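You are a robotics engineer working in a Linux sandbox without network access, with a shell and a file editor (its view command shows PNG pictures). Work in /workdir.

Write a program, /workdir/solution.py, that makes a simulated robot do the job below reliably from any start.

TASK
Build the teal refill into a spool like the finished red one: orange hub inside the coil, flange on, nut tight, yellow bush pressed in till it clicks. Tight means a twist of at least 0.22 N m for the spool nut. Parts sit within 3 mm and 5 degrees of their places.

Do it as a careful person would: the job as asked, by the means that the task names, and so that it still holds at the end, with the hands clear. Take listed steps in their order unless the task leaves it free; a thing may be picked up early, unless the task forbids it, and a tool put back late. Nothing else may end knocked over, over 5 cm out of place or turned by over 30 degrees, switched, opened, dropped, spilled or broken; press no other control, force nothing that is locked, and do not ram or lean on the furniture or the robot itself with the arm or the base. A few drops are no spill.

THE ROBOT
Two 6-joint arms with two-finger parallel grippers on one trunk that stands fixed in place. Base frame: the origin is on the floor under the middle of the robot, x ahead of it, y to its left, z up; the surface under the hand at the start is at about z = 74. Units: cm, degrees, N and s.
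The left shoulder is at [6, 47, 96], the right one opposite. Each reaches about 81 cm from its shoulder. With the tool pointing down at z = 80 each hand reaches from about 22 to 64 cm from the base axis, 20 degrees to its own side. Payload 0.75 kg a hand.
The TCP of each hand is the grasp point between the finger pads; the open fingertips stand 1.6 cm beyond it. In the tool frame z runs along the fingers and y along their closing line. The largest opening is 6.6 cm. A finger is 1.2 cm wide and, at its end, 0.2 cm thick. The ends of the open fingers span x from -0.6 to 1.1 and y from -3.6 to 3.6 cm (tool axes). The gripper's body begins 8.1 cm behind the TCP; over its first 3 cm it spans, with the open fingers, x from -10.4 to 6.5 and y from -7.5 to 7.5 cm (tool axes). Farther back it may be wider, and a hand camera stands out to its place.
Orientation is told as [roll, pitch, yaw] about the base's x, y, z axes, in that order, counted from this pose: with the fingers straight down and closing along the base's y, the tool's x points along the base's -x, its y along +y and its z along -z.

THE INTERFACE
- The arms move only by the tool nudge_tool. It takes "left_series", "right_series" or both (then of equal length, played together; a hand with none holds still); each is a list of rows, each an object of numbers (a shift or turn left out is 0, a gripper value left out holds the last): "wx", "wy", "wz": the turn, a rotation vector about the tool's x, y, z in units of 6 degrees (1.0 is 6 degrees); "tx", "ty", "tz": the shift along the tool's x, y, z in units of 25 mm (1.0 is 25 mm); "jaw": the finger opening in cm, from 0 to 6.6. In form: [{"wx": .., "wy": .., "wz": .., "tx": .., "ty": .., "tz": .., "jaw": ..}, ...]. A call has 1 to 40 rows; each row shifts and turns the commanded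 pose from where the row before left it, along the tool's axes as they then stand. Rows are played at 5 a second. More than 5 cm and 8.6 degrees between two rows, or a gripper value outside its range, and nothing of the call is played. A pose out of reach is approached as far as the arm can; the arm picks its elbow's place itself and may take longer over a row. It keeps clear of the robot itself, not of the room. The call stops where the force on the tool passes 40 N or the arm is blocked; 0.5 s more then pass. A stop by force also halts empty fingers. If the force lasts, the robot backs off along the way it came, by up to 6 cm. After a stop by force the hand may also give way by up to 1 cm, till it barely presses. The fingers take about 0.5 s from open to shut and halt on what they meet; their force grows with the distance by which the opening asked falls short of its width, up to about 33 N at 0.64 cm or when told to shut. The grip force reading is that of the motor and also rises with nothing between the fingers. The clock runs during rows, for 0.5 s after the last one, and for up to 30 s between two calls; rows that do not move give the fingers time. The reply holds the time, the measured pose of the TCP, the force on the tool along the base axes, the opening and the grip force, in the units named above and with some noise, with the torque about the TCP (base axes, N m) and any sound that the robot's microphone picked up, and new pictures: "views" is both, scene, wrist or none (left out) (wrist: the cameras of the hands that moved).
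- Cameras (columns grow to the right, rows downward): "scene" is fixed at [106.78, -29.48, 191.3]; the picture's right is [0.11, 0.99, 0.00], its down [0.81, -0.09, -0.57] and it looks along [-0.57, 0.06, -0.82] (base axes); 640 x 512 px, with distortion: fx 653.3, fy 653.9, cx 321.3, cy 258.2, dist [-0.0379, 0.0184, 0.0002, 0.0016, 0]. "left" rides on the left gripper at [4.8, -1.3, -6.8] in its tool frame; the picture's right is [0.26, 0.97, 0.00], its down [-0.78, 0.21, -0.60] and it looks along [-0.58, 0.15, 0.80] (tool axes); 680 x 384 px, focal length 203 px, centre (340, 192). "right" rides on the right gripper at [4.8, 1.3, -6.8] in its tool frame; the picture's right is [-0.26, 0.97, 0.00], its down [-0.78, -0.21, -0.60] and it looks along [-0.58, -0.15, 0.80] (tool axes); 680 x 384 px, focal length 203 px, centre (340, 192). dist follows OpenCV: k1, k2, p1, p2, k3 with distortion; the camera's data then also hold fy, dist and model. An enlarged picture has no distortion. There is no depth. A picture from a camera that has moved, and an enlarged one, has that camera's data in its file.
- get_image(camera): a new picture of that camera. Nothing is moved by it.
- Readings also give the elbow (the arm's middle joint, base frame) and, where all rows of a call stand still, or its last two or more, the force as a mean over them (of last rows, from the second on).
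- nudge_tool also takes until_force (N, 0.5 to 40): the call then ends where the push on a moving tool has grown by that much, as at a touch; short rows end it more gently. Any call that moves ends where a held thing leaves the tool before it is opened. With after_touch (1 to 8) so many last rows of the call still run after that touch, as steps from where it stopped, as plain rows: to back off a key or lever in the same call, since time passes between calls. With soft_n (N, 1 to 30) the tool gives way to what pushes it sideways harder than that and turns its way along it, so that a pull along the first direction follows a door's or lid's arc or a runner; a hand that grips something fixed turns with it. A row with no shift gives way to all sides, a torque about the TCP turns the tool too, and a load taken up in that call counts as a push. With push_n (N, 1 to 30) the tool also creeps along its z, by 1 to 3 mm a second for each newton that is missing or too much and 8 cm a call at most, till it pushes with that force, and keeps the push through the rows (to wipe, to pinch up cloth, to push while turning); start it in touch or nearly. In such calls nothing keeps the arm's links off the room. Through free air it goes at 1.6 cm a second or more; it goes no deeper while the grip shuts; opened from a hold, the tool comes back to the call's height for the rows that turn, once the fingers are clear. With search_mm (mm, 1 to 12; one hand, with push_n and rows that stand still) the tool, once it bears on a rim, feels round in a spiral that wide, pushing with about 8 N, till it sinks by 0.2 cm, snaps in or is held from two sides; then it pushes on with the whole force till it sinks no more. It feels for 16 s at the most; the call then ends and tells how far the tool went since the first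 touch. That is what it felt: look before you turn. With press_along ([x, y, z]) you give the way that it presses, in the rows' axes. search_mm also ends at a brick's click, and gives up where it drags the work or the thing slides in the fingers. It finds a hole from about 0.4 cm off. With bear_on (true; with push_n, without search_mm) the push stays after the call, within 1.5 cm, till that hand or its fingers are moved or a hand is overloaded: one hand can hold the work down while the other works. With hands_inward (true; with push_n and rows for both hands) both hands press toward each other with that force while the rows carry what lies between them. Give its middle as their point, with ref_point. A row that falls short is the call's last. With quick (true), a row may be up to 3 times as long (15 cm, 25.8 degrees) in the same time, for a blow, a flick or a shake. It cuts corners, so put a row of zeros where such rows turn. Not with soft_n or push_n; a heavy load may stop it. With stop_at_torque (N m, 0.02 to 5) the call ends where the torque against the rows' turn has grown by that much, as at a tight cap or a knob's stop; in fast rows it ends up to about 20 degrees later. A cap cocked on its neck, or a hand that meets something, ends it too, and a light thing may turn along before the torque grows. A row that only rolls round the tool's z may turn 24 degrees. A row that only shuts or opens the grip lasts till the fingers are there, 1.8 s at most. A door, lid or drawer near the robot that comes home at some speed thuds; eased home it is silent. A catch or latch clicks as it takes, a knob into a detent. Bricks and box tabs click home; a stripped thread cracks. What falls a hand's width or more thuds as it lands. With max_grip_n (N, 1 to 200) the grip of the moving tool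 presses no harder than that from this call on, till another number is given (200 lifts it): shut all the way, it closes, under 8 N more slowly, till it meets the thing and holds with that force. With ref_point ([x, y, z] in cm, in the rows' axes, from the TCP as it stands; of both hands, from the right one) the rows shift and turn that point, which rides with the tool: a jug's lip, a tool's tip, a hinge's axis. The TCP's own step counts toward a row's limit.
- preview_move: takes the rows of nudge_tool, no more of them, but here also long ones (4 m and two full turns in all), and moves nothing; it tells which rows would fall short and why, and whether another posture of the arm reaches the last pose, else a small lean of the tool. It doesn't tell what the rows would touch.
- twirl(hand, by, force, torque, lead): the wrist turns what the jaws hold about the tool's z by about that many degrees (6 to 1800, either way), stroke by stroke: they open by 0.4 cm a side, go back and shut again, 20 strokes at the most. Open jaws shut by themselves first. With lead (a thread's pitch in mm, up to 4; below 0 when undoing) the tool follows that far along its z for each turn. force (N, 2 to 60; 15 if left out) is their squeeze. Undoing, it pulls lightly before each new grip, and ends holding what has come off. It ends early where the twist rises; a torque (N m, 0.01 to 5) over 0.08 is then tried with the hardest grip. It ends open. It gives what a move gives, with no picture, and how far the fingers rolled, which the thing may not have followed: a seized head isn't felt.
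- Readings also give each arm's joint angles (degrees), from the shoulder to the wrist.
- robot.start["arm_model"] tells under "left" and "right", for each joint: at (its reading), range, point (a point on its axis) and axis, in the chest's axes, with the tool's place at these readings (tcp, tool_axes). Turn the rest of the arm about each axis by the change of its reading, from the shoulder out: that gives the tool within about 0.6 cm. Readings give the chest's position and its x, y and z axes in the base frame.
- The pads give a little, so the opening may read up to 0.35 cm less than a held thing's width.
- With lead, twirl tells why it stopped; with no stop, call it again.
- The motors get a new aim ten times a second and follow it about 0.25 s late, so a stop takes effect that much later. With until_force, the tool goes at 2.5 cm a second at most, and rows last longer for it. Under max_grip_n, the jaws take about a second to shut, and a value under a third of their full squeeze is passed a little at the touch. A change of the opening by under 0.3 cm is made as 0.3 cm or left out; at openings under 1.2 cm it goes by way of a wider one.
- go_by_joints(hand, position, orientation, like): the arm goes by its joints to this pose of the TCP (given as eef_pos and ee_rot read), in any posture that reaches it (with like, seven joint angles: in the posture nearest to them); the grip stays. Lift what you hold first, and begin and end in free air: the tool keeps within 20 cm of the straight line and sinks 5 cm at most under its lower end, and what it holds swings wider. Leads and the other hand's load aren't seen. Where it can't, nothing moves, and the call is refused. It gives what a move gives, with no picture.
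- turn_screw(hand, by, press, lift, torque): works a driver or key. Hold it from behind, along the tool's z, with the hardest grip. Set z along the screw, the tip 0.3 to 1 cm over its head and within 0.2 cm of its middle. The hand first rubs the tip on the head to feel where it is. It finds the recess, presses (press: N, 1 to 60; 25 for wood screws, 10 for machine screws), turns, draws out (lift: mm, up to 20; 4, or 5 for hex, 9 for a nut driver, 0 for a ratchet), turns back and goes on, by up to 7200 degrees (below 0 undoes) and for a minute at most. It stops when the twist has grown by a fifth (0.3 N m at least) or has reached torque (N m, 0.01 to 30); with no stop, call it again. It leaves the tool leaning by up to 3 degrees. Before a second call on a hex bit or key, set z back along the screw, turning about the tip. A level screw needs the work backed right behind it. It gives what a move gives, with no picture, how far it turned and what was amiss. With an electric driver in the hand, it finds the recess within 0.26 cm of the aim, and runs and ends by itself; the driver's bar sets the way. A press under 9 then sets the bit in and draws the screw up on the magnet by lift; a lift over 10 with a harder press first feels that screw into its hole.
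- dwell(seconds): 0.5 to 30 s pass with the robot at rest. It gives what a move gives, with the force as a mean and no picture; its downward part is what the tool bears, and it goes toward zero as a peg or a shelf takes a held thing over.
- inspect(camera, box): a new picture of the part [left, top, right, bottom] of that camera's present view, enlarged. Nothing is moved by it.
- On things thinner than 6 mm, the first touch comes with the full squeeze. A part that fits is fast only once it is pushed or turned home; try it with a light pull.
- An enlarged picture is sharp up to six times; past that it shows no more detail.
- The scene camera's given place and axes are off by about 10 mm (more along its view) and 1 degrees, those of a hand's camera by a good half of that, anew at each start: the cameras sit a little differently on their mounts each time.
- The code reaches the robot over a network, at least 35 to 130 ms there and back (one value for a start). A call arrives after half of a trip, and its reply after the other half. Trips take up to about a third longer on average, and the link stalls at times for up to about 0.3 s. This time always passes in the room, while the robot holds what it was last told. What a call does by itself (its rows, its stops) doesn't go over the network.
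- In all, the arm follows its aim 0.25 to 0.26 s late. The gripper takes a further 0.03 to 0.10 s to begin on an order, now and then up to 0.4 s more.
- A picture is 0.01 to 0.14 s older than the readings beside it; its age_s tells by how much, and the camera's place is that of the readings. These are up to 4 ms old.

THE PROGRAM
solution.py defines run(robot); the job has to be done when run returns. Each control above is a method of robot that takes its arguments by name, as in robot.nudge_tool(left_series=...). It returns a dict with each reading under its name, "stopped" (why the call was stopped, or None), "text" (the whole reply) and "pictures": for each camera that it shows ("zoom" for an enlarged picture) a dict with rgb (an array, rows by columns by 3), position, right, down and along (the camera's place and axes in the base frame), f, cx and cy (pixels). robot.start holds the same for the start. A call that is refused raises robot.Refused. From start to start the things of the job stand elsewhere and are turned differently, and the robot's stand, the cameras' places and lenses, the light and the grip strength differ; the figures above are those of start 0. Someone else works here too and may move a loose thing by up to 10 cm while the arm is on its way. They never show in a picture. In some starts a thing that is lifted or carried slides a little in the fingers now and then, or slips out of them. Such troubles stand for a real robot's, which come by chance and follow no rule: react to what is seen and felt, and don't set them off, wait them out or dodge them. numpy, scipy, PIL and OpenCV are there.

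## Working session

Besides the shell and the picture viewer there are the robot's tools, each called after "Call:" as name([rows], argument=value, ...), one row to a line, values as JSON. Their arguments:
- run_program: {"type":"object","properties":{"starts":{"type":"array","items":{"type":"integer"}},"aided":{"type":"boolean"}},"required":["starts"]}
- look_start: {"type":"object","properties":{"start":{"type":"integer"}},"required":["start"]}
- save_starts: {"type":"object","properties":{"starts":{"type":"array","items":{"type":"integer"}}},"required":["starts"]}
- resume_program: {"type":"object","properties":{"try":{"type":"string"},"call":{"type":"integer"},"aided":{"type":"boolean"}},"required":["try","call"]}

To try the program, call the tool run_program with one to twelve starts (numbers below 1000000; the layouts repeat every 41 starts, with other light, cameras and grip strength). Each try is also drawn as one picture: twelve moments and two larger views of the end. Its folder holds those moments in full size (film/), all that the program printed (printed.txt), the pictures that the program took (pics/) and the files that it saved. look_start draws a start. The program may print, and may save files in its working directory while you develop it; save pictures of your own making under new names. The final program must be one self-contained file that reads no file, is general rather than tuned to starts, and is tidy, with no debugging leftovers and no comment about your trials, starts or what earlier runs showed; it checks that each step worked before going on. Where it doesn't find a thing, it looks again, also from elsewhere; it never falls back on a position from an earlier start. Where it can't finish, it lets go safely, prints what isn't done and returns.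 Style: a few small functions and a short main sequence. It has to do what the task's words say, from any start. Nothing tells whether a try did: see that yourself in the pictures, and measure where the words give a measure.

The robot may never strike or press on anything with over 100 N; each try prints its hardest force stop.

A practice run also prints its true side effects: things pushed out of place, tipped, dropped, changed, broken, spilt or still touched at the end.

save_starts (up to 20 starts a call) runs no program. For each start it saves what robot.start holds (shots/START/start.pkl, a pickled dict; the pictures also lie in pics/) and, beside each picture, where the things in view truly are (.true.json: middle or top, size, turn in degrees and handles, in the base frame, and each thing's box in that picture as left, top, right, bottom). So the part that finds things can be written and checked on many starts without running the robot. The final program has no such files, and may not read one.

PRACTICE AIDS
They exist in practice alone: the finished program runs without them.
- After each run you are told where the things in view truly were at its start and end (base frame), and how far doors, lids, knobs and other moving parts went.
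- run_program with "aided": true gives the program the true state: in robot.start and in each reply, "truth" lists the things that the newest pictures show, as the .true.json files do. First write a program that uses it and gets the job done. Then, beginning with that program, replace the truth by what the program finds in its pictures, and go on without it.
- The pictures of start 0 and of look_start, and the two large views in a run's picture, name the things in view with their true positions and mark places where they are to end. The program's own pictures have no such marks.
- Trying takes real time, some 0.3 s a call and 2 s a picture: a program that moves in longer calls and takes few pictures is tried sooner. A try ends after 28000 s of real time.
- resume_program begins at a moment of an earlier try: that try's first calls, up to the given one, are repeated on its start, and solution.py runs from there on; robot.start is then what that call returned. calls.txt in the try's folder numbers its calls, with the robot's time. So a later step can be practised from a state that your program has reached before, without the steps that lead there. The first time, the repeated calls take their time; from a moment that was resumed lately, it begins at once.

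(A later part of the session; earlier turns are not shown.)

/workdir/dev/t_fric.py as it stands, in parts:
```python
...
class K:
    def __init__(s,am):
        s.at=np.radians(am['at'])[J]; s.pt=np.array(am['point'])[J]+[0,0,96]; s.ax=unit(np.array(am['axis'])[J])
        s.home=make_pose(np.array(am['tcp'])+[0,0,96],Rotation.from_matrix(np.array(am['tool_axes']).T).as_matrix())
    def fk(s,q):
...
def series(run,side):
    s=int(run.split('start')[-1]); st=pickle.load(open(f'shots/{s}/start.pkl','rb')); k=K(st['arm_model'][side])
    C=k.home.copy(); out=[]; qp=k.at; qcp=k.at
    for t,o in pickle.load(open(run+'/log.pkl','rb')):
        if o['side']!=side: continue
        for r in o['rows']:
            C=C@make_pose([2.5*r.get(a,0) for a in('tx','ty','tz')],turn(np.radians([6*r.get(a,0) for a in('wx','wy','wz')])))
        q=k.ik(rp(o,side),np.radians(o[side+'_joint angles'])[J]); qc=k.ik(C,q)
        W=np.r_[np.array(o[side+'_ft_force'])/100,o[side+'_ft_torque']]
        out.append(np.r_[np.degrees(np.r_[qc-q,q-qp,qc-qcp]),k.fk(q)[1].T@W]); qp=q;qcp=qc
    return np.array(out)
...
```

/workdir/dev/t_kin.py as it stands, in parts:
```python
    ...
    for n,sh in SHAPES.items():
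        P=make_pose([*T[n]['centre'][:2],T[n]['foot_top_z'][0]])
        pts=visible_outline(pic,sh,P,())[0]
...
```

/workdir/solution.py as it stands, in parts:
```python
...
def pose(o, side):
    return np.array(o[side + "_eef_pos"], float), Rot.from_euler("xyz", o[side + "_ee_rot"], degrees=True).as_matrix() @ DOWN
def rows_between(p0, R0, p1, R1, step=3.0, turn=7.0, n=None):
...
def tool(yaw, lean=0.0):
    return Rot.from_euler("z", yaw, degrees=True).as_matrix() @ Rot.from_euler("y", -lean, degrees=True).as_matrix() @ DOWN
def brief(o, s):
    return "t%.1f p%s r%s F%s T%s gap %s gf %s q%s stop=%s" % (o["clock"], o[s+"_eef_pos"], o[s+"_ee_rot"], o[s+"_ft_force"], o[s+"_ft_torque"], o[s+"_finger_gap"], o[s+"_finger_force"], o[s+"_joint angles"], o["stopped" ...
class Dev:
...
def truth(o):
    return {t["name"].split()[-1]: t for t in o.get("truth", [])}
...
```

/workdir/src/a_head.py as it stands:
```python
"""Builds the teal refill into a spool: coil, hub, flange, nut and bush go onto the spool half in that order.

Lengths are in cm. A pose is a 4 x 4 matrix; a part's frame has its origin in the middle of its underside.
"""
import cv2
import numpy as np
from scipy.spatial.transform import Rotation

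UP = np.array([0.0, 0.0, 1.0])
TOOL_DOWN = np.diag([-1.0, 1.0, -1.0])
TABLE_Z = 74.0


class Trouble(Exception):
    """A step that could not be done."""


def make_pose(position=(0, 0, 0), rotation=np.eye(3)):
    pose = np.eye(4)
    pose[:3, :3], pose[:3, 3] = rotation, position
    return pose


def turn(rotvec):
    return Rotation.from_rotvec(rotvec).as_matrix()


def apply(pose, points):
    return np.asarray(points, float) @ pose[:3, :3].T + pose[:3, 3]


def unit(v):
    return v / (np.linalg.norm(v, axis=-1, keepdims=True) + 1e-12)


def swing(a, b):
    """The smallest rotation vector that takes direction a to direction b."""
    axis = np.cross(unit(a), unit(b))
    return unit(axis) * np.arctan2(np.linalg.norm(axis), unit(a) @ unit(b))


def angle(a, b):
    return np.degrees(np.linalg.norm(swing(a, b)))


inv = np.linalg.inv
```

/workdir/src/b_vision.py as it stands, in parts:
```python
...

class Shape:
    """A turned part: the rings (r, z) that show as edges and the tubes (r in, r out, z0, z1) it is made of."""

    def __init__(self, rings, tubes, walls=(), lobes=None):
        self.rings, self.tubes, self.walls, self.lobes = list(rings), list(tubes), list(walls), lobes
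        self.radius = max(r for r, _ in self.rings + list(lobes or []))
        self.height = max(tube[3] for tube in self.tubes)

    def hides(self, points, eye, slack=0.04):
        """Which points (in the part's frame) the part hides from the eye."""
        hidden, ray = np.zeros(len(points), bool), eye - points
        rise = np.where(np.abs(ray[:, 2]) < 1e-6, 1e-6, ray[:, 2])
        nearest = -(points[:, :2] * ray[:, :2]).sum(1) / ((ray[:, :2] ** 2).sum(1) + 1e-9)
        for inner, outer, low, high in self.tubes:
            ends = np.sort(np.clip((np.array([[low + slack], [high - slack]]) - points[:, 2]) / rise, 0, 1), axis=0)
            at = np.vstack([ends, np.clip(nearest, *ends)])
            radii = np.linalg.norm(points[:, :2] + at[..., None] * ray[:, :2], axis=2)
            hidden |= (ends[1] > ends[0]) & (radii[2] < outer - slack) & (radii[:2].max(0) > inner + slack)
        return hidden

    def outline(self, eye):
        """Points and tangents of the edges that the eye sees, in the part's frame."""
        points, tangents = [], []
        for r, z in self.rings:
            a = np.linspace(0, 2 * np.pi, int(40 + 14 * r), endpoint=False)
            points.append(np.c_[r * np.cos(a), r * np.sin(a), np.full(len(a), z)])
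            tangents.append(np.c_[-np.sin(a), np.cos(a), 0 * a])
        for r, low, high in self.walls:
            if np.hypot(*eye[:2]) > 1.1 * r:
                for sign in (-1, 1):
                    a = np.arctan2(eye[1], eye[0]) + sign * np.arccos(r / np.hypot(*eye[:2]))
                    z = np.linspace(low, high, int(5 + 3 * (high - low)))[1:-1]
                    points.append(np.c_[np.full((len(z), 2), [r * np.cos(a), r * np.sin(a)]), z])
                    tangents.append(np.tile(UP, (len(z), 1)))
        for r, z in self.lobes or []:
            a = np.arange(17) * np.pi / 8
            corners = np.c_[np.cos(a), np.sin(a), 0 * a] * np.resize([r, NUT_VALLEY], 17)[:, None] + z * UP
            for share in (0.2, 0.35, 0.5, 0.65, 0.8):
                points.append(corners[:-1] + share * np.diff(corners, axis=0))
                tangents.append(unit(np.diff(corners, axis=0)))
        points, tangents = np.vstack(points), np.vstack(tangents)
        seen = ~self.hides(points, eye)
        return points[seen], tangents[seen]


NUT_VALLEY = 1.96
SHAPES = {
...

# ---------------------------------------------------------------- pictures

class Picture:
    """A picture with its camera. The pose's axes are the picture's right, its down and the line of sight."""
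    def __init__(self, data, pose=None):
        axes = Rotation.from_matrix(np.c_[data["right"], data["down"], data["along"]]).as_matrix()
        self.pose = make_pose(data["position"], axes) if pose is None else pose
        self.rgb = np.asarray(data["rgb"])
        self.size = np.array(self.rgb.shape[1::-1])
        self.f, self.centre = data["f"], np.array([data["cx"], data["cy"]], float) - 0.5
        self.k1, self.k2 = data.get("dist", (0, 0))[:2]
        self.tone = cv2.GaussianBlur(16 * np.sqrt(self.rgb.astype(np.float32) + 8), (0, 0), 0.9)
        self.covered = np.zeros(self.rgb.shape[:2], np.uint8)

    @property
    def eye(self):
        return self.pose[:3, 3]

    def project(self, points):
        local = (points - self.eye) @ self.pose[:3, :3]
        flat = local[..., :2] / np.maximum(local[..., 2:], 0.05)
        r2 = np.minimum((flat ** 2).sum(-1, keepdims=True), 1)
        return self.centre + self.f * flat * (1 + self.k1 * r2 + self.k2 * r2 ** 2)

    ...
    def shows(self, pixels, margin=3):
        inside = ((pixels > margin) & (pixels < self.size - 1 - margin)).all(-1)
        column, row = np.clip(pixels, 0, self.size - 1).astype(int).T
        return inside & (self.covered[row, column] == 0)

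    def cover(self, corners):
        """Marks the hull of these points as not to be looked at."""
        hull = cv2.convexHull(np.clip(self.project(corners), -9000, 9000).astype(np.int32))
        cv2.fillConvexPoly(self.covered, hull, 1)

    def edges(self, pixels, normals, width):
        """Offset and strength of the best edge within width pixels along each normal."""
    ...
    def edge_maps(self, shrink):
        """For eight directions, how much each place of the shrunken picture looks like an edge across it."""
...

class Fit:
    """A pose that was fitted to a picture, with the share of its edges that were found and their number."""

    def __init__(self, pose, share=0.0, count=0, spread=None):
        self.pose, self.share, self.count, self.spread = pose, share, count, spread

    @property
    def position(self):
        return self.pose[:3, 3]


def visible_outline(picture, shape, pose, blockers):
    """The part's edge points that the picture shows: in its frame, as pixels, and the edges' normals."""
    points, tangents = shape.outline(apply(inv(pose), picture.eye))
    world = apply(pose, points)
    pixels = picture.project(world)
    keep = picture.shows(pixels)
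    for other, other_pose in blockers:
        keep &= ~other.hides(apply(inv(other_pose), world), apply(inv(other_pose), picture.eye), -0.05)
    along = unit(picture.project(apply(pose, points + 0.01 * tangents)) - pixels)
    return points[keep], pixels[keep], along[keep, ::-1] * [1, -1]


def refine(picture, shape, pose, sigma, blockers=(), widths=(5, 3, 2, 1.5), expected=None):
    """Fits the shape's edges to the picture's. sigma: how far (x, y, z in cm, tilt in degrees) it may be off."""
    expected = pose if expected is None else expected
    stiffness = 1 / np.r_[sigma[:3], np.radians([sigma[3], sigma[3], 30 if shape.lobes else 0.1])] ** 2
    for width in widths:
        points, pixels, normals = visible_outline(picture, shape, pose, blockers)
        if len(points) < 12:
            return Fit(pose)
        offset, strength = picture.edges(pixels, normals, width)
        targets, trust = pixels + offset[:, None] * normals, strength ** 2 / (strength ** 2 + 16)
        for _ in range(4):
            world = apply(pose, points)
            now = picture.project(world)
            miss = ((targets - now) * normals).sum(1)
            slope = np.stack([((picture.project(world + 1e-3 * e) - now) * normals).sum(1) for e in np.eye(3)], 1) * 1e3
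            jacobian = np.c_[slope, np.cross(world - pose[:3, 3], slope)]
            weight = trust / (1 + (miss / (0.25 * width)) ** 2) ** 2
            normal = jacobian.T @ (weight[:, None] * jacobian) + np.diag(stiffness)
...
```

View /workdir/dev/z.png

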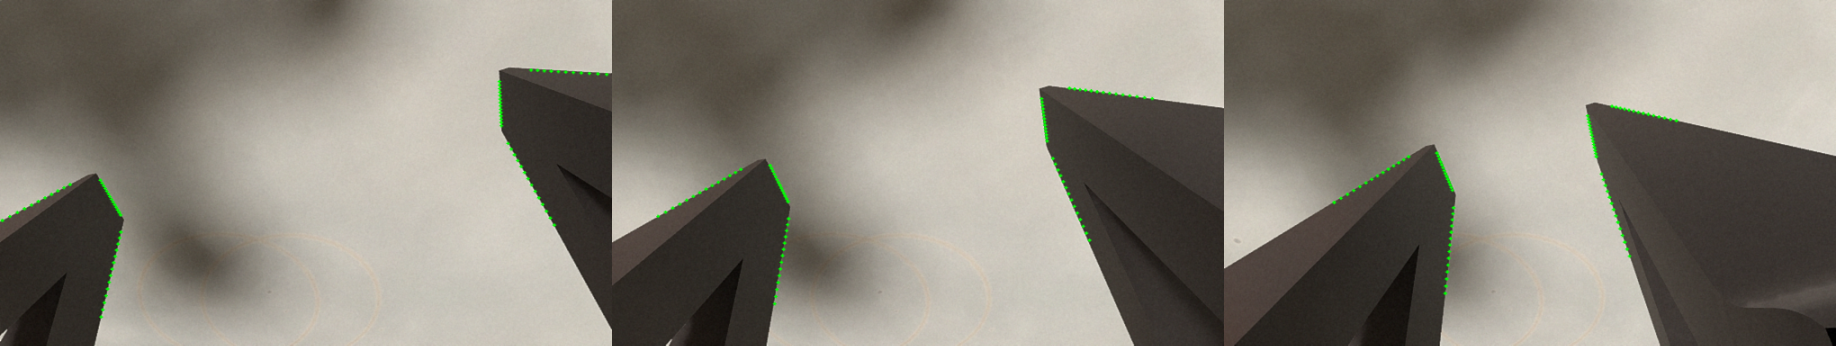

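```bash
cd /workdir && python3 - <<'EOF'
import re
s=open('src/b_vision.py').read()
a=s.index('class Shape:'); b=s.index('    def hides')
s=s[:a]+'''class Shape:
    """A turned part: the rings (r, z) that show as edges, the mouth of its bore first, the tubes
    (r in, r out, z0, z1) it is made of, its upright walls (r, z0, z1) and the levels of its lobed outline."""

    def __init__(self, rings, tubes, walls=(), lobes=()):
        self.rings, self.tubes, self.walls, self.lobes = rings, tubes, walls, lobes
        self.radius = NUT_LOBE if lobes else max(r for r, _ in rings)
        self.height = rings[0][1]
        self.spin = 30 if lobes else 1

'''+s[b:]
s=s.replace('''        """Points and tangents of the edges that the eye sees, in the part's frame."""''','''        """Points and tangents of the edges that the eye sees, in the part's frame, and which are of the bore."""''')
s=s.replace("for r, z in self.lobes or []:","for z in self.lobes:").replace("np.resize([r, NUT_VALLEY], 17)","np.resize([NUT_LOBE, NUT_VALLEY], 17)")
s=s.replace('''        points, tangents = np.vstack(points), np.vstack(tangents)
        seen = ~self.hides(points, eye)
        return points[seen], tangents[seen]
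''','''        bore = np.arange(sum(map(len, points))) < len(points[0])
        points, tangents = np.vstack(points), np.vstack(tangents)
        seen = ~self.hides(points, eye)
        return points[seen], tangents[seen], bore[seen]


class Fingers:
    """The two fingers at an opening, in the tool's frame."""

    radius, spin, lobes = 3.5, 1, ()

    def __init__(self, gap):
        self.gap = gap

    def corners(self, sign, length):
        """The finger's corners at its tip and so far behind it: inner near, inner far, outer near, outer far."""
        tip = np.array([[0.82, 0, 1.6], [-0.15, 0, 1.6], [0.82, 0.28, 1.6], [-0.15, 0.28, 1.6]])
        taper = np.array([[0.2, 0.092, -1], [-0.353, 0.092, -1], [0.197, 0.418, -1], [-0.353, 0.418, -1]])
        return (np.vstack([tip, tip + length * taper]) + [0, self.gap / 2, 0]) * [1, sign, 1]

    def outline(self, eye):
        share = np.linspace(0.1, 0.9, 18)[:, None]
        lines = [self.corners(sign, 2.0)[pair] for sign in (-1, 1) for pair in ([0, 1], [1, 5], [2, 6])]
        points = np.vstack([a + share * (b - a) for a, b in lines])
        return points, np.repeat([unit(b - a) for a, b in lines], len(share), axis=0), points[:, 2] > 1.59
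''')
a=s.index('NUT_VALLEY = 1.96'); b=s.index('# ---------------------------------------------------------------- pictures')
s=s[:a]+'''NUT_LOBE, NUT_VALLEY = 2.3, 1.96
SHAPES = {
    "half": Shape([(0.735, 7.6), (7, 0.4), (2.65, 0.4)],
                  [(0, 7, 0, 0.4), (0, 2.6, 0.3, 0.85), (0.735, 1.1, 0.7, 7.5)], [(1.1, 1.0, 7.2)]),
    "coil": Shape([(2.7, 3.62), (2.7, 0), (6.18, 3.6), (6.15, 0)], [(2.7, 6.15, 0, 3.6)]),
    "hub": Shape([(1.15, 4.6), (2.62, 3), (2.62, 0), (1.7, 3), (1.7, 4.6)],
                 [(1.15, 2.62, 0, 3), (1.15, 1.7, 2.9, 4.6)], [(2.62, 0, 3), (1.7, 3, 4.6)]),
    "flange": Shape([(1.75, 1.73), (7, 0.4), (2.5, 0.4), (2.5, 1.73)], [(1.75, 7, 0, 0.4), (1.75, 2.5, 0.3, 1.73)]),
    "nut": Shape([(1.125, 1.4), (1.125, 0)], [(1.125, 2.1, 0, 1.4)], lobes=(1.4, 0)),
    "bush": Shape([(0.4, 2), (1.25, 2), (1.25, 1)], [(0.4, 1.25, 1, 2), (0, 0.7, 0, 1.1)], [(1.25, 1, 2)]),
}


'''+s[b:]
a=s.index('class Fit:')
s=s[:a]+'''class Fit:
    """A pose fitted to a picture: the share and number of its edge points that were found, the share of
    those at the bore, and the pose's covariance."""

    def __init__(self, pose, share=0.0, count=0, bore=0.0, covariance=None):
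        self.pose, self.share, self.count, self.bore, self.covariance = pose, share, count, bore, covariance


def visible_outline(picture, shape, pose, blockers):
    """The edge points that the picture shows: in the part's frame, as pixels, their normals, which are the bore's."""
    points, tangents, bore = shape.outline(apply(inv(pose), picture.eye))
    world = apply(pose, points)
    pixels = picture.project(world)
    keep = picture.shows(pixels)
    for other, other_pose in blockers:
        keep &= ~other.hides(apply(inv(other_pose), world), apply(inv(other_pose), picture.eye), -0.03)
    along = unit(picture.project(apply(pose, points + 0.01 * tangents)) - pixels)
    return points[keep], pixels[keep], along[keep, ::-1] * [1, -1], bore[keep]


def refine(picture, shape, pose, sigma, blockers, widths):
    """Fits the shape's edges to the picture's. sigma: how far the pose may be off (cm, degrees of tilt)."""
    expected = pose
    stiffness = 1 / np.r_[[sigma[0]] * 3, np.radians([sigma[1], sigma[1], shape.spin])] ** 2
    for width in widths:
        points, pixels, normals, bore = visible_outline(picture, shape, pose, blockers)
        if len(points) < 12:
            return Fit(pose)
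        offset, strength = picture.edges(pixels, normals, width)
        targets, trust = pixels + offset[:, None] * normals, strength ** 2 / (strength ** 2 + 16)
        for _ in range(4):
            world = apply(pose, points)
            now = picture.project(world)
            miss = ((targets - now) * normals).sum(1)
            slope = np.stack([((picture.project(world + e) - now) * normals).sum(1) for e in 1e-3 * np.eye(3)], 1) * 1e3
            jacobian = np.c_[slope, np.cross(world - pose[:3, 3], slope)]
            weight = trust / (1 + (miss / (0.4 * width)) ** 2) ** 2
            normal = jacobian.T @ (weight[:, None] * jacobian) + np.diag(stiffness)
            step = np.linalg.solve(normal, jacobian.T @ (weight * miss) + stiffness * difference(expected, pose))
            pose = make_pose(pose[:3, 3] + step[:3], turn(step[3:]) @ pose[:3, :3])
    found = (np.abs(miss) < 0.8) & (strength > 2.5)
    return Fit(pose, found.mean(), int(found.sum()), found[bore].sum() / max(bore.sum(), 8), inv(normal))


def candidates(picture, shape, pose, reach, depth, blockers, count=4):
    """The poses within reach (across the view) and depth (along it) whose edges match the picture best."""
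    sight = pose[:3, 3] - picture.eye
    distance = np.linalg.norm(sight)
    zoom = picture.f / max(sight @ picture.pose[:3, 2], 1.0)
    shrink = max(1.0, reach * zoom / 22, min(shape.radius / 45, reach / 4) * zoom)
    maps, step = picture.edge_maps(shrink), 1.4 * shrink / zoom
    grid = np.arange(-np.ceil(reach / step), np.ceil(reach / step) + 1) * step
    first = unit(np.cross(sight, picture.pose[:3, 1]))
    across = (grid[:, None, None] * first + grid[:, None] * np.cross(unit(sight), first)).reshape(-1, 3)
    levels = int(np.ceil(depth * shape.radius / distance / step))
    scored = []
    for spin in np.radians([0, 11.25, 22.5, 33.75] if shape.lobes else [0]):
        spun = pose @ make_pose(rotation=turn(spin * UP))
        points, _, normals, _ = visible_outline(picture, shape, spun, blockers)
        if len(points) < 12:
            continue
        thin = slice(None, None, 1 + len(points) // 160)
        bins = np.round(np.arctan2(normals[thin, 1], normals[thin, 0]) / np.pi * 8).astype(int) % 8
        for farther in np.linspace(-depth, depth, 2 * levels + 1):
            shifts = across + farther * unit(sight)
            pixels = picture.project(apply(spun, points[thin]) + shifts[:, None])
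            at = np.clip((pixels + 0.5) / shrink + 1, 0, np.array(maps.shape[:0:-1]) - 1).astype(int)
            score = maps[bins, at[..., 1], at[..., 0]].mean(1)
            scored += [(score[k], make_pose(shifts[k]) @ spun) for k in np.argsort(-score)[:12]]
    best = []
    for _, candidate in sorted(scored, key=lambda entry: -entry[0]):
        if len(best) < count and all(np.linalg.norm(candidate[:3, 3] - other[:3, 3]) > 2 * step for other in best):
            best.append(candidate)
    return best, shrink


def locate(picture, shape, pose, reach, depth, tilt, blockers=()):
    """Finds the shape near an expected pose."""
    starts, shrink = candidates(picture, shape, pose, reach, depth, blockers)
    widths = [w for w in shrink * np.array([4, 3, 2, 1.2]) if w > 3] + [3, 2, 1.5]
    fits = [refine(picture, shape, start, (max(reach, depth), tilt), blockers, widths) for start in [pose] + starts]
    return max(fits, key=lambda fit: fit.share * fit.count * (1 + fit.bore))

'''
open('src/b_vision.py','w').write(s)
s=open('src/a_head.py').read()
s=s.replace('''inv = np.linalg.inv
''','''def difference(goal, pose):
    """The shift and the rotation vector that take pose to goal."""
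    return np.r_[goal[:3, 3] - pose[:3, 3], Rotation.from_matrix(goal[:3, :3] @ pose[:3, :3].T).as_rotvec()]


def raised(pose, height):
    return make_pose(height * UP) @ pose
''').replace("from scipy.spatial","from numpy.linalg import inv, norm\nfrom scipy.spatial")
open('src/a_head.py','w').write(s.replace('np.linalg.norm','norm'))
s=open('src/b_vision.py').read(); open('src/b_vision.py','w').write(s.replace('np.linalg.norm','norm'))
EOF
cat > src/c_arm.py <<'EOF'

# ---------------------------------------------------------------- arms

JOINTS = [0, 1, 3, 4, 5, 6]
FRICTION_LAG = np.radians([0.11, 0.62, 0.36, 0.08, 0.13, 0.2])
WRIST_REACH = 58.3


class Arm:
    """One arm. Its poses are the true ones: the readings with the estimated joint offsets."""

    def __init__(self, robot, side):
        self.robot, self.side = robot, side
        model, chest = robot.start["arm_model"][side], np.array(robot.start["chest position"])
        self.at, self.limits = np.radians(model["at"])[JOINTS], np.radians(model["range"])[JOINTS]
        self.points, self.axes = np.array(model["point"])[JOINTS] + chest, unit(np.array(model["axis"])[JOINTS])
        self.home = make_pose(model["tcp"] + chest, Rotation.from_matrix(np.transpose(model["tool_axes"])).as_matrix())
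        self.shoulder = self.points[1]
        self.offsets, self.heading, self.travelled = np.zeros(6), np.zeros(6), 0.0
        self.joints = self.at
        self.read(robot.start)

    def forward(self, joints):
        """The tool's pose and Jacobian."""
        chain, points, axes = np.eye(4), [], []
        for point, axis, rotation in zip(self.points, self.axes, turn(self.axes * (joints - self.at)[:, None])):
            points.append(apply(chain, point))
            axes.append(chain[:3, :3] @ axis)
            chain = chain @ make_pose(point - rotation @ point, rotation)
        pose = chain @ self.home
        return pose, np.c_[np.cross(axes, pose[:3, 3] - np.array(points)), axes].T

    def inverse(self, goal, joints):
        """The joint angles for a pose, or for the nearest one that the arm reaches."""
        scale = np.repeat([1.0, 20.0], 3)
        for _ in range(40):
            pose, jacobian = self.forward(joints)
            jacobian, miss = scale[:, None] * jacobian, scale * difference(goal, pose)
            if norm(miss) < 1e-3:
                break
            step = np.linalg.solve(jacobian.T @ jacobian + 0.3 * np.eye(6), jacobian.T @ miss)
            joints = np.clip(joints + step / max(1, np.abs(step).max() / 0.3), *self.limits.T)
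        return joints

    def read(self, reply):
        self.reply = reply
        rotation = Rotation.from_euler("xyz", reply[self.side + "_ee_rot"], degrees=True).as_matrix() @ TOOL_DOWN
        before = self.joints
        self.joints = self.inverse(make_pose(reply[self.side + "_eef_pos"], rotation),
                                   np.radians(reply[self.side + "_joint angles"])[JOINTS])
        self.travelled += np.abs(self.joints - before).sum()
        self.gap, self.force = reply[self.side + "_finger_gap"], np.array(reply[self.side + "_ft_force"])
        return reply

    @property
    def pose(self):
        return self.forward(self.joints + self.offsets)[0]

    def stretch(self, pose):
        """How far the wrist is from the shoulder at this pose of the tool."""
        return norm(apply(pose, [0, 0, -20]) - self.shoulder)

    def play(self, rows, **options):
        for first in range(0, len(rows), 40):
            self.read(self.robot.nudge_tool(**{self.side + "_series": rows[first:first + 40]}, **options))
            if self.reply["stopped"]:
                self.heading = np.zeros(6)
                break
        return self.reply

    def jaw(self, opening, **options):
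        return self.play([{"jaw": float(opening)}, {}, {}], **options)

    def step(self, change, speed=2.0, **options):
        """Turns the joints by so much, with the tool on a straight line, making up for their friction."""
        heading = np.where(np.abs(change) > 2e-4, np.sign(change), self.heading)
        start, taut, end = (self.forward(self.joints + lag)[0] for lag in (
            self.heading * FRICTION_LAG, heading * FRICTION_LAG, heading * FRICTION_LAG + change))
        way = difference(end, taut)
        count = int(np.ceil(max(norm(way[:3]) / speed, np.degrees(norm(way[3:])) / 5.2, 0.1)))
        shares = np.arange(1, count + 1) / count
        if count > 3:
            shares = (1 - np.cos(np.pi * shares)) / 2
        path = [start, taut] + [make_pose(taut[:3, 3] + s * way[:3], turn(s * way[3:]) @ taut[:3, :3]) for s in shares]
        self.heading = heading
        return self.play([row(inv(a) @ b) for a, b in zip(path, path[1:])] + [{}], **options)

    def move(self, goal, speed=2.0, **options):
        return self.step(self.inverse(goal, self.joints + self.offsets) - self.offsets - self.joints, speed, **options)

    def settle(self, goal, point, sideways=0.04, upward=0.2, tilt=0.7):
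        """Trims the pose till a point (in the tool's frame) is where the goal has it, moving few joints."""
        weights = 1 / np.r_[sideways, sideways, upward, np.radians([tilt, tilt, 4])]
        for _ in range(7):
            pose, jacobian = self.forward(self.joints + self.offsets)
            jacobian[:3] += np.cross(jacobian[3:].T, pose[:3, :3] @ point).T
            jacobian = weights[:, None] * jacobian
            miss = weights * difference(goal @ make_pose(point), pose @ make_pose(point))
            if norm(miss) < 1.5:
                break
            self.step(min((self.trim(jacobian, miss, mask) for mask in range(1, 64)), key=lambda t: t[0])[1])

    def trim(self, jacobian, miss, mask):
        """The cost and the joint changes of a correction by the joints in the bit mask."""
        used = np.array([bool(mask >> k & 1) for k in range(6)])
        change = np.zeros(6)
        change[used] = np.linalg.lstsq(jacobian[:, used], miss, rcond=None)[0]
        doubt = used * (3e-4 + FRICTION_LAG * np.where(np.sign(change) == self.heading, 0.04, 0.15))
        return norm(miss - jacobian @ change) ** 2 + norm(jacobian * doubt) ** 2, change


def row(motion):
    """A row of nudge_tool for a motion in the tool's frame."""
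    values = np.r_[motion[:3, 3] / 2.5, Rotation.from_matrix(motion[:3, :3]).as_rotvec(degrees=True) / 6]
    return dict(zip(("tx", "ty", "tz", "wx", "wy", "wz"), values.tolist()))

EOF
cat > src/d_world.py <<'EOF'

# ---------------------------------------------------------------- where everything is

SIDES = ("left", "right")


def camera_mount(side):
    """Where a hand's camera is meant to sit in the tool's frame; it looks at the TCP."""
    sign = 1 if side == "right" else -1
    right, along = unit(np.array([-0.2557 * sign, 0.9668, 0])), unit(np.array([-0.5768, -0.1526 * sign, 0.8025]))
    return make_pose([4.77, 1.26 * sign, -6.78], np.c_[right, np.cross(along, right), along])


class World:
    """A Kalman filter over the arms' joint offsets, the cameras' mounts and the parts' poses.

    Each thing rides on a parent: a hand, the spool half or (None) the table.
    """

    def __init__(self, robot):
        self.robot = robot
        self.arms = {side: Arm(robot, side) for side in SIDES}
        names = [*SIDES, *(camera + " camera" for camera in (*SIDES, "scene")), *SHAPES]
        self.block = {name: slice(6 * k, 6 * k + 6) for k, name in enumerate(names)}
        self.covariance = np.zeros((6 * len(names),) * 2)
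        self.parent, self.local = {}, {}
        scene = Picture(robot.start["pictures"]["scene"])
        self.put("scene camera", None, scene.pose, (1, 1, 1.5), (1, 1, 1))
        for side in SIDES:
            self.loosen(side, np.radians([0.6, 1.3, 1.3, 1.5, 2.5, 2.5]))
            self.put(side + " camera", side, camera_mount(side), (0.5, 0.5, 0.8), (0.6, 0.6, 0.6))

    def loosen(self, name, sigma):
        self.covariance[self.block[name], self.block[name]] += np.diag(np.square(sigma))

    def put(self, name, parent, local, shift, degrees):
        """Sets a thing's pose on its parent anew, with how far it may be off."""
        self.parent[name], self.local[name] = parent, local
        self.covariance[self.block[name]] = self.covariance[:, self.block[name]] = 0
        self.loosen(name, np.r_[shift, np.radians(degrees)])

    def hand_over(self, name, parent, shift, tilt):
        """From now on the thing rides on another parent."""
        self.put(name, parent, inv(self.pose(parent)) @ self.pose(name), [shift] * 3, (tilt, tilt, 0))

    def pose(self, name, error=None):
        if name is None:
            return np.eye(4)
        own = np.zeros(6) if error is None else error[self.block[name]]
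        if name in SIDES:
            arm = self.arms[name]
            return arm.forward(arm.joints + arm.offsets + own)[0]
        return self.pose(self.parent[name], error) @ self.local[name] @ make_pose(own[:3], turn(own[3:]))

    def chain(self, name):
        return [] if name is None else [name] + self.chain(self.parent.get(name))

    def sensitivity(self, viewer, name):
        """How the thing's pose, as seen from the viewer, changes with each unknown."""
        here, pose = self.pose(viewer), self.pose(name)
        slopes = np.zeros((6, len(self.covariance)))
        for link in set(self.chain(viewer) + self.chain(name)):
            for k in range(self.block[link].start, self.block[link].stop):
                error = 1e-5 * (np.arange(len(self.covariance)) == k)
                seen = here @ inv(self.pose(viewer, error)) @ self.pose(name, error)
                slopes[:, k] = np.r_[seen[:3, 3] - pose[:3, 3], swing(pose[:3, 2], seen[:3, 2])] / 1e-5
        return slopes

    def doubt(self, viewer, name):
        """The covariance of the thing's pose as seen from the viewer."""
        for side, arm in self.arms.items():
            self.loosen(side, np.radians([0.04, 0.08, 0.08, 0.15, 0.15, 0.15]) * np.sqrt(arm.travelled))
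            arm.travelled = 0.0
        slopes = self.sensitivity(viewer, name)
        return slopes @ self.covariance @ slopes.T

    def update(self, camera, name, fit):
        """Takes in a sighting, unless it is at odds with all that is known."""
        viewer, pose = camera + " camera", self.pose(name)
        sight = fit.pose[:3, 3] - self.pose(viewer)[:3, 3]
        noise = fit.covariance + np.diag(np.r_[[0.015] * 3, np.radians([0.15] * 3)] ** 2)
        noise[:3, :3] += np.outer(sight, sight) * 0.003 ** 2
        miss = np.r_[fit.pose[:3, 3] - pose[:3, 3], swing(pose[:3, 2], fit.pose[:3, 2])]
        spread = self.doubt(viewer, name) + noise
        if miss @ np.linalg.solve(spread, miss) > 60:
            return False
        gain = self.covariance @ self.sensitivity(viewer, name).T @ inv(spread)
        self.covariance -= gain @ spread @ gain.T
        error = gain @ miss
        for side, arm in self.arms.items():
            arm.offsets = arm.offsets + error[self.block[side]]
        for thing in self.local:
            own = error[self.block[thing]]
            self.local[thing] = self.local[thing] @ make_pose(own[:3], turn(own[3:]))
        if name == "nut":
            lobe = self.pose(name)[:3, :3].T @ fit.pose[:3, 0]
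            self.local[name] = self.local[name] @ make_pose(rotation=turn(np.arctan2(lobe[1], lobe[0]) * UP))
        return True

    def picture(self, camera, around=None, margin=0.0):
        """A new picture, enlarged round the given points if there are any; None if they are out of view."""
        if around is None:
            data = self.robot.get_image(camera=camera)["pictures"][camera]
        else:
            box = self.box(camera, around, margin)
            if box is None:
                return None
            data = self.robot.inspect(camera=camera, box=box)["pictures"]["zoom"]
        if camera in SIDES:
            arm = self.arms[camera]
            arm.joints = arm.inverse(Picture.pose_of(data) @ inv(camera_mount(camera)), arm.joints)
        return Picture(data, self.pose(camera + " camera"))

    def box(self, camera, points, margin):
        whole = Picture(self.robot.start["pictures"][camera], self.pose(camera + " camera"))
        pixels = whole.project(points)
        pixels = pixels[whole.shows(pixels, 0)]
        if len(pixels) < 10:
            return None
        pad = margin * whole.f / norm(points.mean(0) - whole.eye) + 3
        share = np.clip(((np.ptp(pixels, axis=0) + 2 * pad) / whole.size).max(), 1 / 7, 1)
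        half = share * whole.size / 2
        middle = np.clip((pixels.min(0) + pixels.max(0)) / 2, half, whole.size - half)
        return np.round(np.r_[middle - half, middle + half]).astype(int).tolist()

    def cover_hands(self, picture, name):
        """Marks the fingers where they hide the part, and the grippers' bodies."""
        for side, arm in self.arms.items():
            if norm(arm.pose[:3, 3] - self.pose(name)[:3, 3]) < 60 and angle(
                    arm.pose[:3, 3] - picture.eye, picture.pose[:3, 2]) < 40:
                for sign in (-1, 1):
                    picture.cover(apply(arm.pose, Fingers(arm.gap).corners(sign, 6.5)))

    def search(self, camera, name, picture=None, wider=0.0):
        """Fits the part where it is expected in a new picture."""
        shape, viewer = SHAPES[name], camera + " camera"
        doubt = self.doubt(viewer, name)
        sight = unit(self.pose(name)[:3, 3] - self.pose(viewer)[:3, 3])
        along = sight @ doubt[:3, :3] @ sight
        reach = 0.25 + wider + 2.5 * np.sqrt(max(np.trace(doubt[:3, :3]) - along, 0))
        if picture is None:
            points = shape.outline(apply(inv(self.pose(name)), self.pose(viewer)[:3, 3]))[0]
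            picture = self.picture(camera, apply(self.pose(name), points), reach)
            if picture is None:
                return Fit(self.pose(name)), None
        picture.pose = self.pose(viewer)
        picture.covered[:] = 0
        self.cover_hands(picture, name)
        blockers = [(SHAPES[other], self.pose(other)) for other in SHAPES if other != name and other in self.local]
        tilt = 1 + 2 * np.degrees(np.sqrt(np.trace(doubt[3:, 3:])))
        return locate(picture, shape, self.pose(name), reach, 0.2 + wider + 2.5 * np.sqrt(along), tilt, blockers), picture

    def look(self, camera, name, picture=None):
        """Looks for a part where it is expected and takes in what is seen. Tells whether it was there."""
        fit, _ = self.search(camera, name, picture)
        return fit.share > 0.45 and fit.count > 35 and self.update(camera, name, fit)

    def calibrate_camera(self, side):
        """Finds the hand's camera on its mount from how it sees the fingers."""
        arm = self.arms[side]
        fingers = Fingers(arm.gap)
        picture = self.picture(side, apply(arm.pose, fingers.outline(None)[0]), 1.2)
        fit = locate(picture, fingers, arm.pose, 1.6, 2.0, 1.0)
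        return fit.share > 0.6 and self.update(side, side, fit)

EOF
python3 - <<'EOF'
s=open('/workdir/src/b_vision.py').read()
s=s.replace('''        axes = Rotation.from_matrix(np.c_[data["right"], data["down"], data["along"]]).as_matrix()
        self.pose = make_pose(data["position"], axes) if pose is None else pose
''','''        self.pose = self.pose_of(data) if pose is None else pose
''').replace('''    @property
    def eye(self):''','''    @staticmethod
    def pose_of(data):
        return make_pose(data["position"],
                         Rotation.from_matrix(np.c_[data["right"], data["down"], data["along"]]).as_matrix())

    @property
    def eye(self):''')
open('/workdir/src/b_vision.py','w').write(s)
EOF
cat > dev/debug.py <<'EOF'

# ---- development hooks
np.set_printoptions(suppress=True, precision=2, linewidth=200)
LOG = []; NPIC = [0]; NCALL = [0]; W = [None]
def note(*a):
    open("log.txt", "a").write("[%d] " % NCALL[0] + " ".join(str(x) for x in a) + "\n")
class Spy:
    def __init__(s, r): s.r = r; s.start = r.start; s.Refused = r.Refused; s.truth = {}; s.take(r.start)
    def take(s, o):
        for t in o.get("truth") or []: s.truth[t["name"].split()[-1]] = t
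    def __getattr__(s, n):
        f = getattr(s.r, n)
        def g(**k):
            o = f(**k); NCALL[0] += n != "preview_move"; s.take(o)
            if n not in ("inspect", "get_image", "preview_move"):
                side = k.get("hand") or ("left" if "left_series" in k else "right")
                extra = [l for l in o["text"].split("\n") if not l.startswith(("clock", "left_", "right_", "chest", "left joints", "right joints"))]
                opts = {a: b for a, b in k.items() if "series" not in a}
                open("calls.log", "a").write("[%d] t%.1f %s %s n%d %s p%s r%s F%s T%s gap %s gf %s\n" % (NCALL[0], o["clock"], n[:5], side[0], len(k.get(side + "_series", [])), opts or "", o[side+"_eef_pos"], o[side+"_ee_rot"], o[side+"_ft_force"], o[side+"_ft_torque"], o[side+"_finger_gap"], o[side+"_finger_force"]))
                if extra or o["stopped"]: note("  !!", n, opts, o["stopped"], extra)
            return o
        return g
def tl(P): return np.degrees(swing(UP, P[:3, 2]))[:2]
def tru(name):
    t = W[0].robot.truth.get(name)
    return "" if not t else "TRUE %s foot %s tilt %s yaw %s" % (t["centre"], t["foot_top_z"][0], t["tilt"], t["yaw"])
_locate = locate
def locate(picture, shape, pose, reach, depth, tilt, blockers=()):
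    fit = _locate(picture, shape, pose, reach, depth, tilt, blockers)
    name = ([k for k, v in SHAPES.items() if v is shape] or ["other"])[0]
    im = picture.rgb[:, :, ::-1].copy(); im[picture.covered > 0] = im[picture.covered > 0] // 2 + np.uint8([40, 0, 0])
    for P, col in ((pose, (0, 0, 255)), (fit.pose, (0, 255, 0))):
        for u, v in visible_outline(picture, shape, P, blockers)[1]: cv2.circle(im, (int(u*16), int(v*16)), 14, col, -1, cv2.LINE_AA, 4)
    cv2.putText(im, "%s %.2f %d b%.2f" % (name, fit.share, fit.count, fit.bore), (5, 45), 0, 0.9, (255, 0, 255), 2)
    NPIC[0] += 1; cv2.imwrite("fit%03d.jpg" % NPIC[0], im)
    note("   fit%03d %s %s sh%.2f n%d b%.2f reach%.1f d%s tilt%s" % (NPIC[0], "scene" if picture.size[1] > 400 else "wrist", name, fit.share, fit.count, fit.bore, reach, fit.pose[:3, 3] - pose[:3, 3], tl(fit.pose)))
    return fit
_update = World.update
def update(self, camera, name, fit):
    W[0] = self; ok = _update(self, camera, name, fit)
    if not ok: note("      REJECTED", camera, name)
    elif name in SHAPES and TRUTH_LOG: note("      ->", name, apply(self.pose(name), [0, 0, SHAPES[name].height / 2]), tl(self.pose(name)), tru(name))
    return ok
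World.update = update
TRUTH_LOG = True
_settle = Arm.settle
def settle(self, goal, point, *a, **k):
    n = NCALL[0]; e0 = difference(goal @ make_pose(point), self.pose @ make_pose(point)); _settle(self, goal, point, *a, **k)
    e = difference(goal @ make_pose(point), self.pose @ make_pose(point))
    note("   settle %d: %s -> %s %s" % (NCALL[0] - n, e0[:3], e[:3], np.degrees(e[3:]).round(1)))
Arm.settle = settle
EOF
cat > dev/exp1.py <<'EOF'

TIP = np.array([0.33, 0, 1.6])
def tool_rot(azimuth, lean=0, roll=0):
    return Rotation.from_euler("xyz", [roll, -lean, azimuth], degrees=True).as_matrix() @ TOOL_DOWN
def azimuth(arm, p): return np.degrees(np.arctan2(p[1] - arm.shoulder[1], p[0] - arm.shoulder[0]))
def at_tip(p, R, tip=TIP): return make_pose(np.asarray(p) - R @ tip, R)
def setup(robot):
    robot = Spy(robot); w = World(robot); W[0] = w
    for side, y in (("left", 35), ("right", -45)):
        arm = w.arms[side]; p = np.array([32, y, 98.]); arm.move(make_pose(p, tool_rot(azimuth(arm, p))), 3)
        note("calib", side, w.calibrate_camera(side), (inv(camera_mount(side)) @ w.local[side + " camera"])[:3, 3])
    for n in SHAPES:
        t = robot.truth[n]
        w.put(n, None, make_pose([t["centre"][0] + .3, t["centre"][1] - .3, t["foot_top_z"][0]]), (1, 1, 0.05), (0.1, 0.1, 0))
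    for n in SHAPES: w.look("scene", n)
    return w
DEPTH = dict(coil=2.6, hub=3.45, flange=0.75, nut=0.4, bush=1.35, half=5.5)
OPEN = dict(coil=5.2, hub=5.2, flange=6.6, nut=6.4, bush=4.5, half=4.5)
def grasp_pose(w, arm, name, lean=0, roll=0, depth=None):
    p = w.pose(name)[:3, 3] + (depth or DEPTH[name]) * UP; a = azimuth(arm, p)
    if name == "coil":
        s = 1 if arm.side == "right" else -1
        p = p + s * 4.45 * np.array([np.sin(np.radians(a)), -np.cos(np.radians(a)), 0]); roll = s * roll
    if name == "nut":
        lobe = np.degrees(np.arctan2(w.pose(name)[1, 0], w.pose(name)[0, 0])); a += (lobe - a + 22.5) % 45 - 22.5
        return at_tip(p, tool_rot(a, lean, roll), np.array([0.1, 0, 1.6]))
    return at_tip(p, tool_rot(a, lean, roll))
def pick(w, arm, name, **k):
    note("PICK", name)
    arm.jaw(OPEN[name]); g = lambda: grasp_pose(w, arm, name, **k)
    arm.move(raised(g(), 11), 2.5); w.look(arm.side, name)
    arm.move(raised(g(), 3)); arm.settle(raised(g(), 3), TIP, .1, .3, 1); w.look(arm.side, name)
    arm.move(g(), 1); arm.settle(g(), TIP, .08, .1, .8); w.look(arm.side, name)
    arm.jaw(0); note("gap", arm.gap)
    w.hand_over(name, arm.side, .2, 3); w.look(arm.side, name); note("in hand", w.local[name][:3, 3], w.local[name][:3, 2])
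def lift(w, arm, name, h):
    arm.move(raised(arm.pose, h), 1.2); w.hand_over(name, arm.side, .3, 4); w.loosen(arm.side, np.radians([.05, .2, .2, .4, .4, .1]))
    w.look(arm.side, name); w.look("scene", name); note("lifted", arm.gap, w.local[name][:3, 3], w.local[name][:3, 2])
EOF
cat > dev/build.sh <<'EOF'
#!/bin/bash
# build.sh "letters" extra files... -> solution.py
cd /workdir; L=$1; shift
cat src/[$L]_*.py "$@" > solution.py && python3 -m py_compile solution.py
EOF
chmod +x dev/build.sh
cat > dev/main.py <<'EOF'
def run(robot):
    w = setup(robot); arm = w.arms["right"]
    for name in ("hub", "flange", "nut", "bush"):
        pick(w, arm, name); home = arm.pose; lift(w, arm, name, 12)
        # show the underside to the scene camera
        up = arm.pose; eye = w.pose("scene camera")[:3, 3]
        p = np.array([48, -28, 102.]); d = unit(eye - p); a = np.degrees(np.arctan2(d[1], d[0]))
        arm.move(make_pose(p, tool_rot(a, 80)))
        c = apply(w.pose(name), [0, 0, 0]); rng = np.random.default_rng(0)
        w.picture("scene", c + unit(rng.normal(size=(40, 3))) * min(SHAPES[name].radius, 3), 0.5)
        arm.move(up); arm.move(raised(home, 2)); arm.settle(raised(home, 2), TIP); arm.move(home, 0.6); arm.jaw(OPEN[name])
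        w.hand_over(name, None, .3, 3); arm.move(raised(home, 11))
    pick(w, arm, "coil", roll=10); lift(w, arm, "coil", 3); lift(w, arm, "coil", 3)
    arm.move(raised(arm.pose, -6), 1); arm.jaw(5.2); arm.move(raised(arm.pose, 8))
EOF
dev/build.sh abcd dev/debug.py dev/exp1.py dev/main.py
```

```text
(no output)
```

Call:
run_program(starts=[3], aided=true)

```text
start 3: the program ran to its end; ended at 176 s after 120 calls; force stops 0; side effects: none; picture: runs/007_start3/film.png
truly, at the start (base frame, cm): empty spool half middle [37.0, -37.8, 77.8], turned 178.0 degrees; teal refill coil middle [44.0, -19.5, 75.8], turned 41.0 degrees; orange hub middle [42.3, -2.5, 76.7], turned -89.0 degrees; top flange middle [38.6, -61.7, 74.9], turned -115.0 degrees; spool nut middle [35.0, -2.7, 75.1], turned -89.0 degrees; yellow bush middle [29.6, -2.9, 75.5], turned -89.0 degrees; purple parts tray middle [36.8, -2.7, 74.7], turned -89.0 degrees
truly, at the end (base frame, cm): empty spool half middle [37.0, -37.8, 77.8], turned 178.0 degrees; teal refill coil middle [35.9, -18.8, 75.8], turned 40.0 degrees; orange hub middle [42.2, -2.5, 76.7], turned -88.0 degrees; top flange middle [38.6, -61.8, 74.9], turned -115.0 degrees; spool nut middle [34.8, -3.0, 75.1], turned -89.0 degrees; yellow bush middle [29.5, -2.9, 75.5], turned -89.0 degrees; purple parts tray middle [36.7, -2.8, 74.7], turned -88.0 degrees; finished red spool middle [62.1, -46.6, 78.3], turned -97.0 degrees
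```

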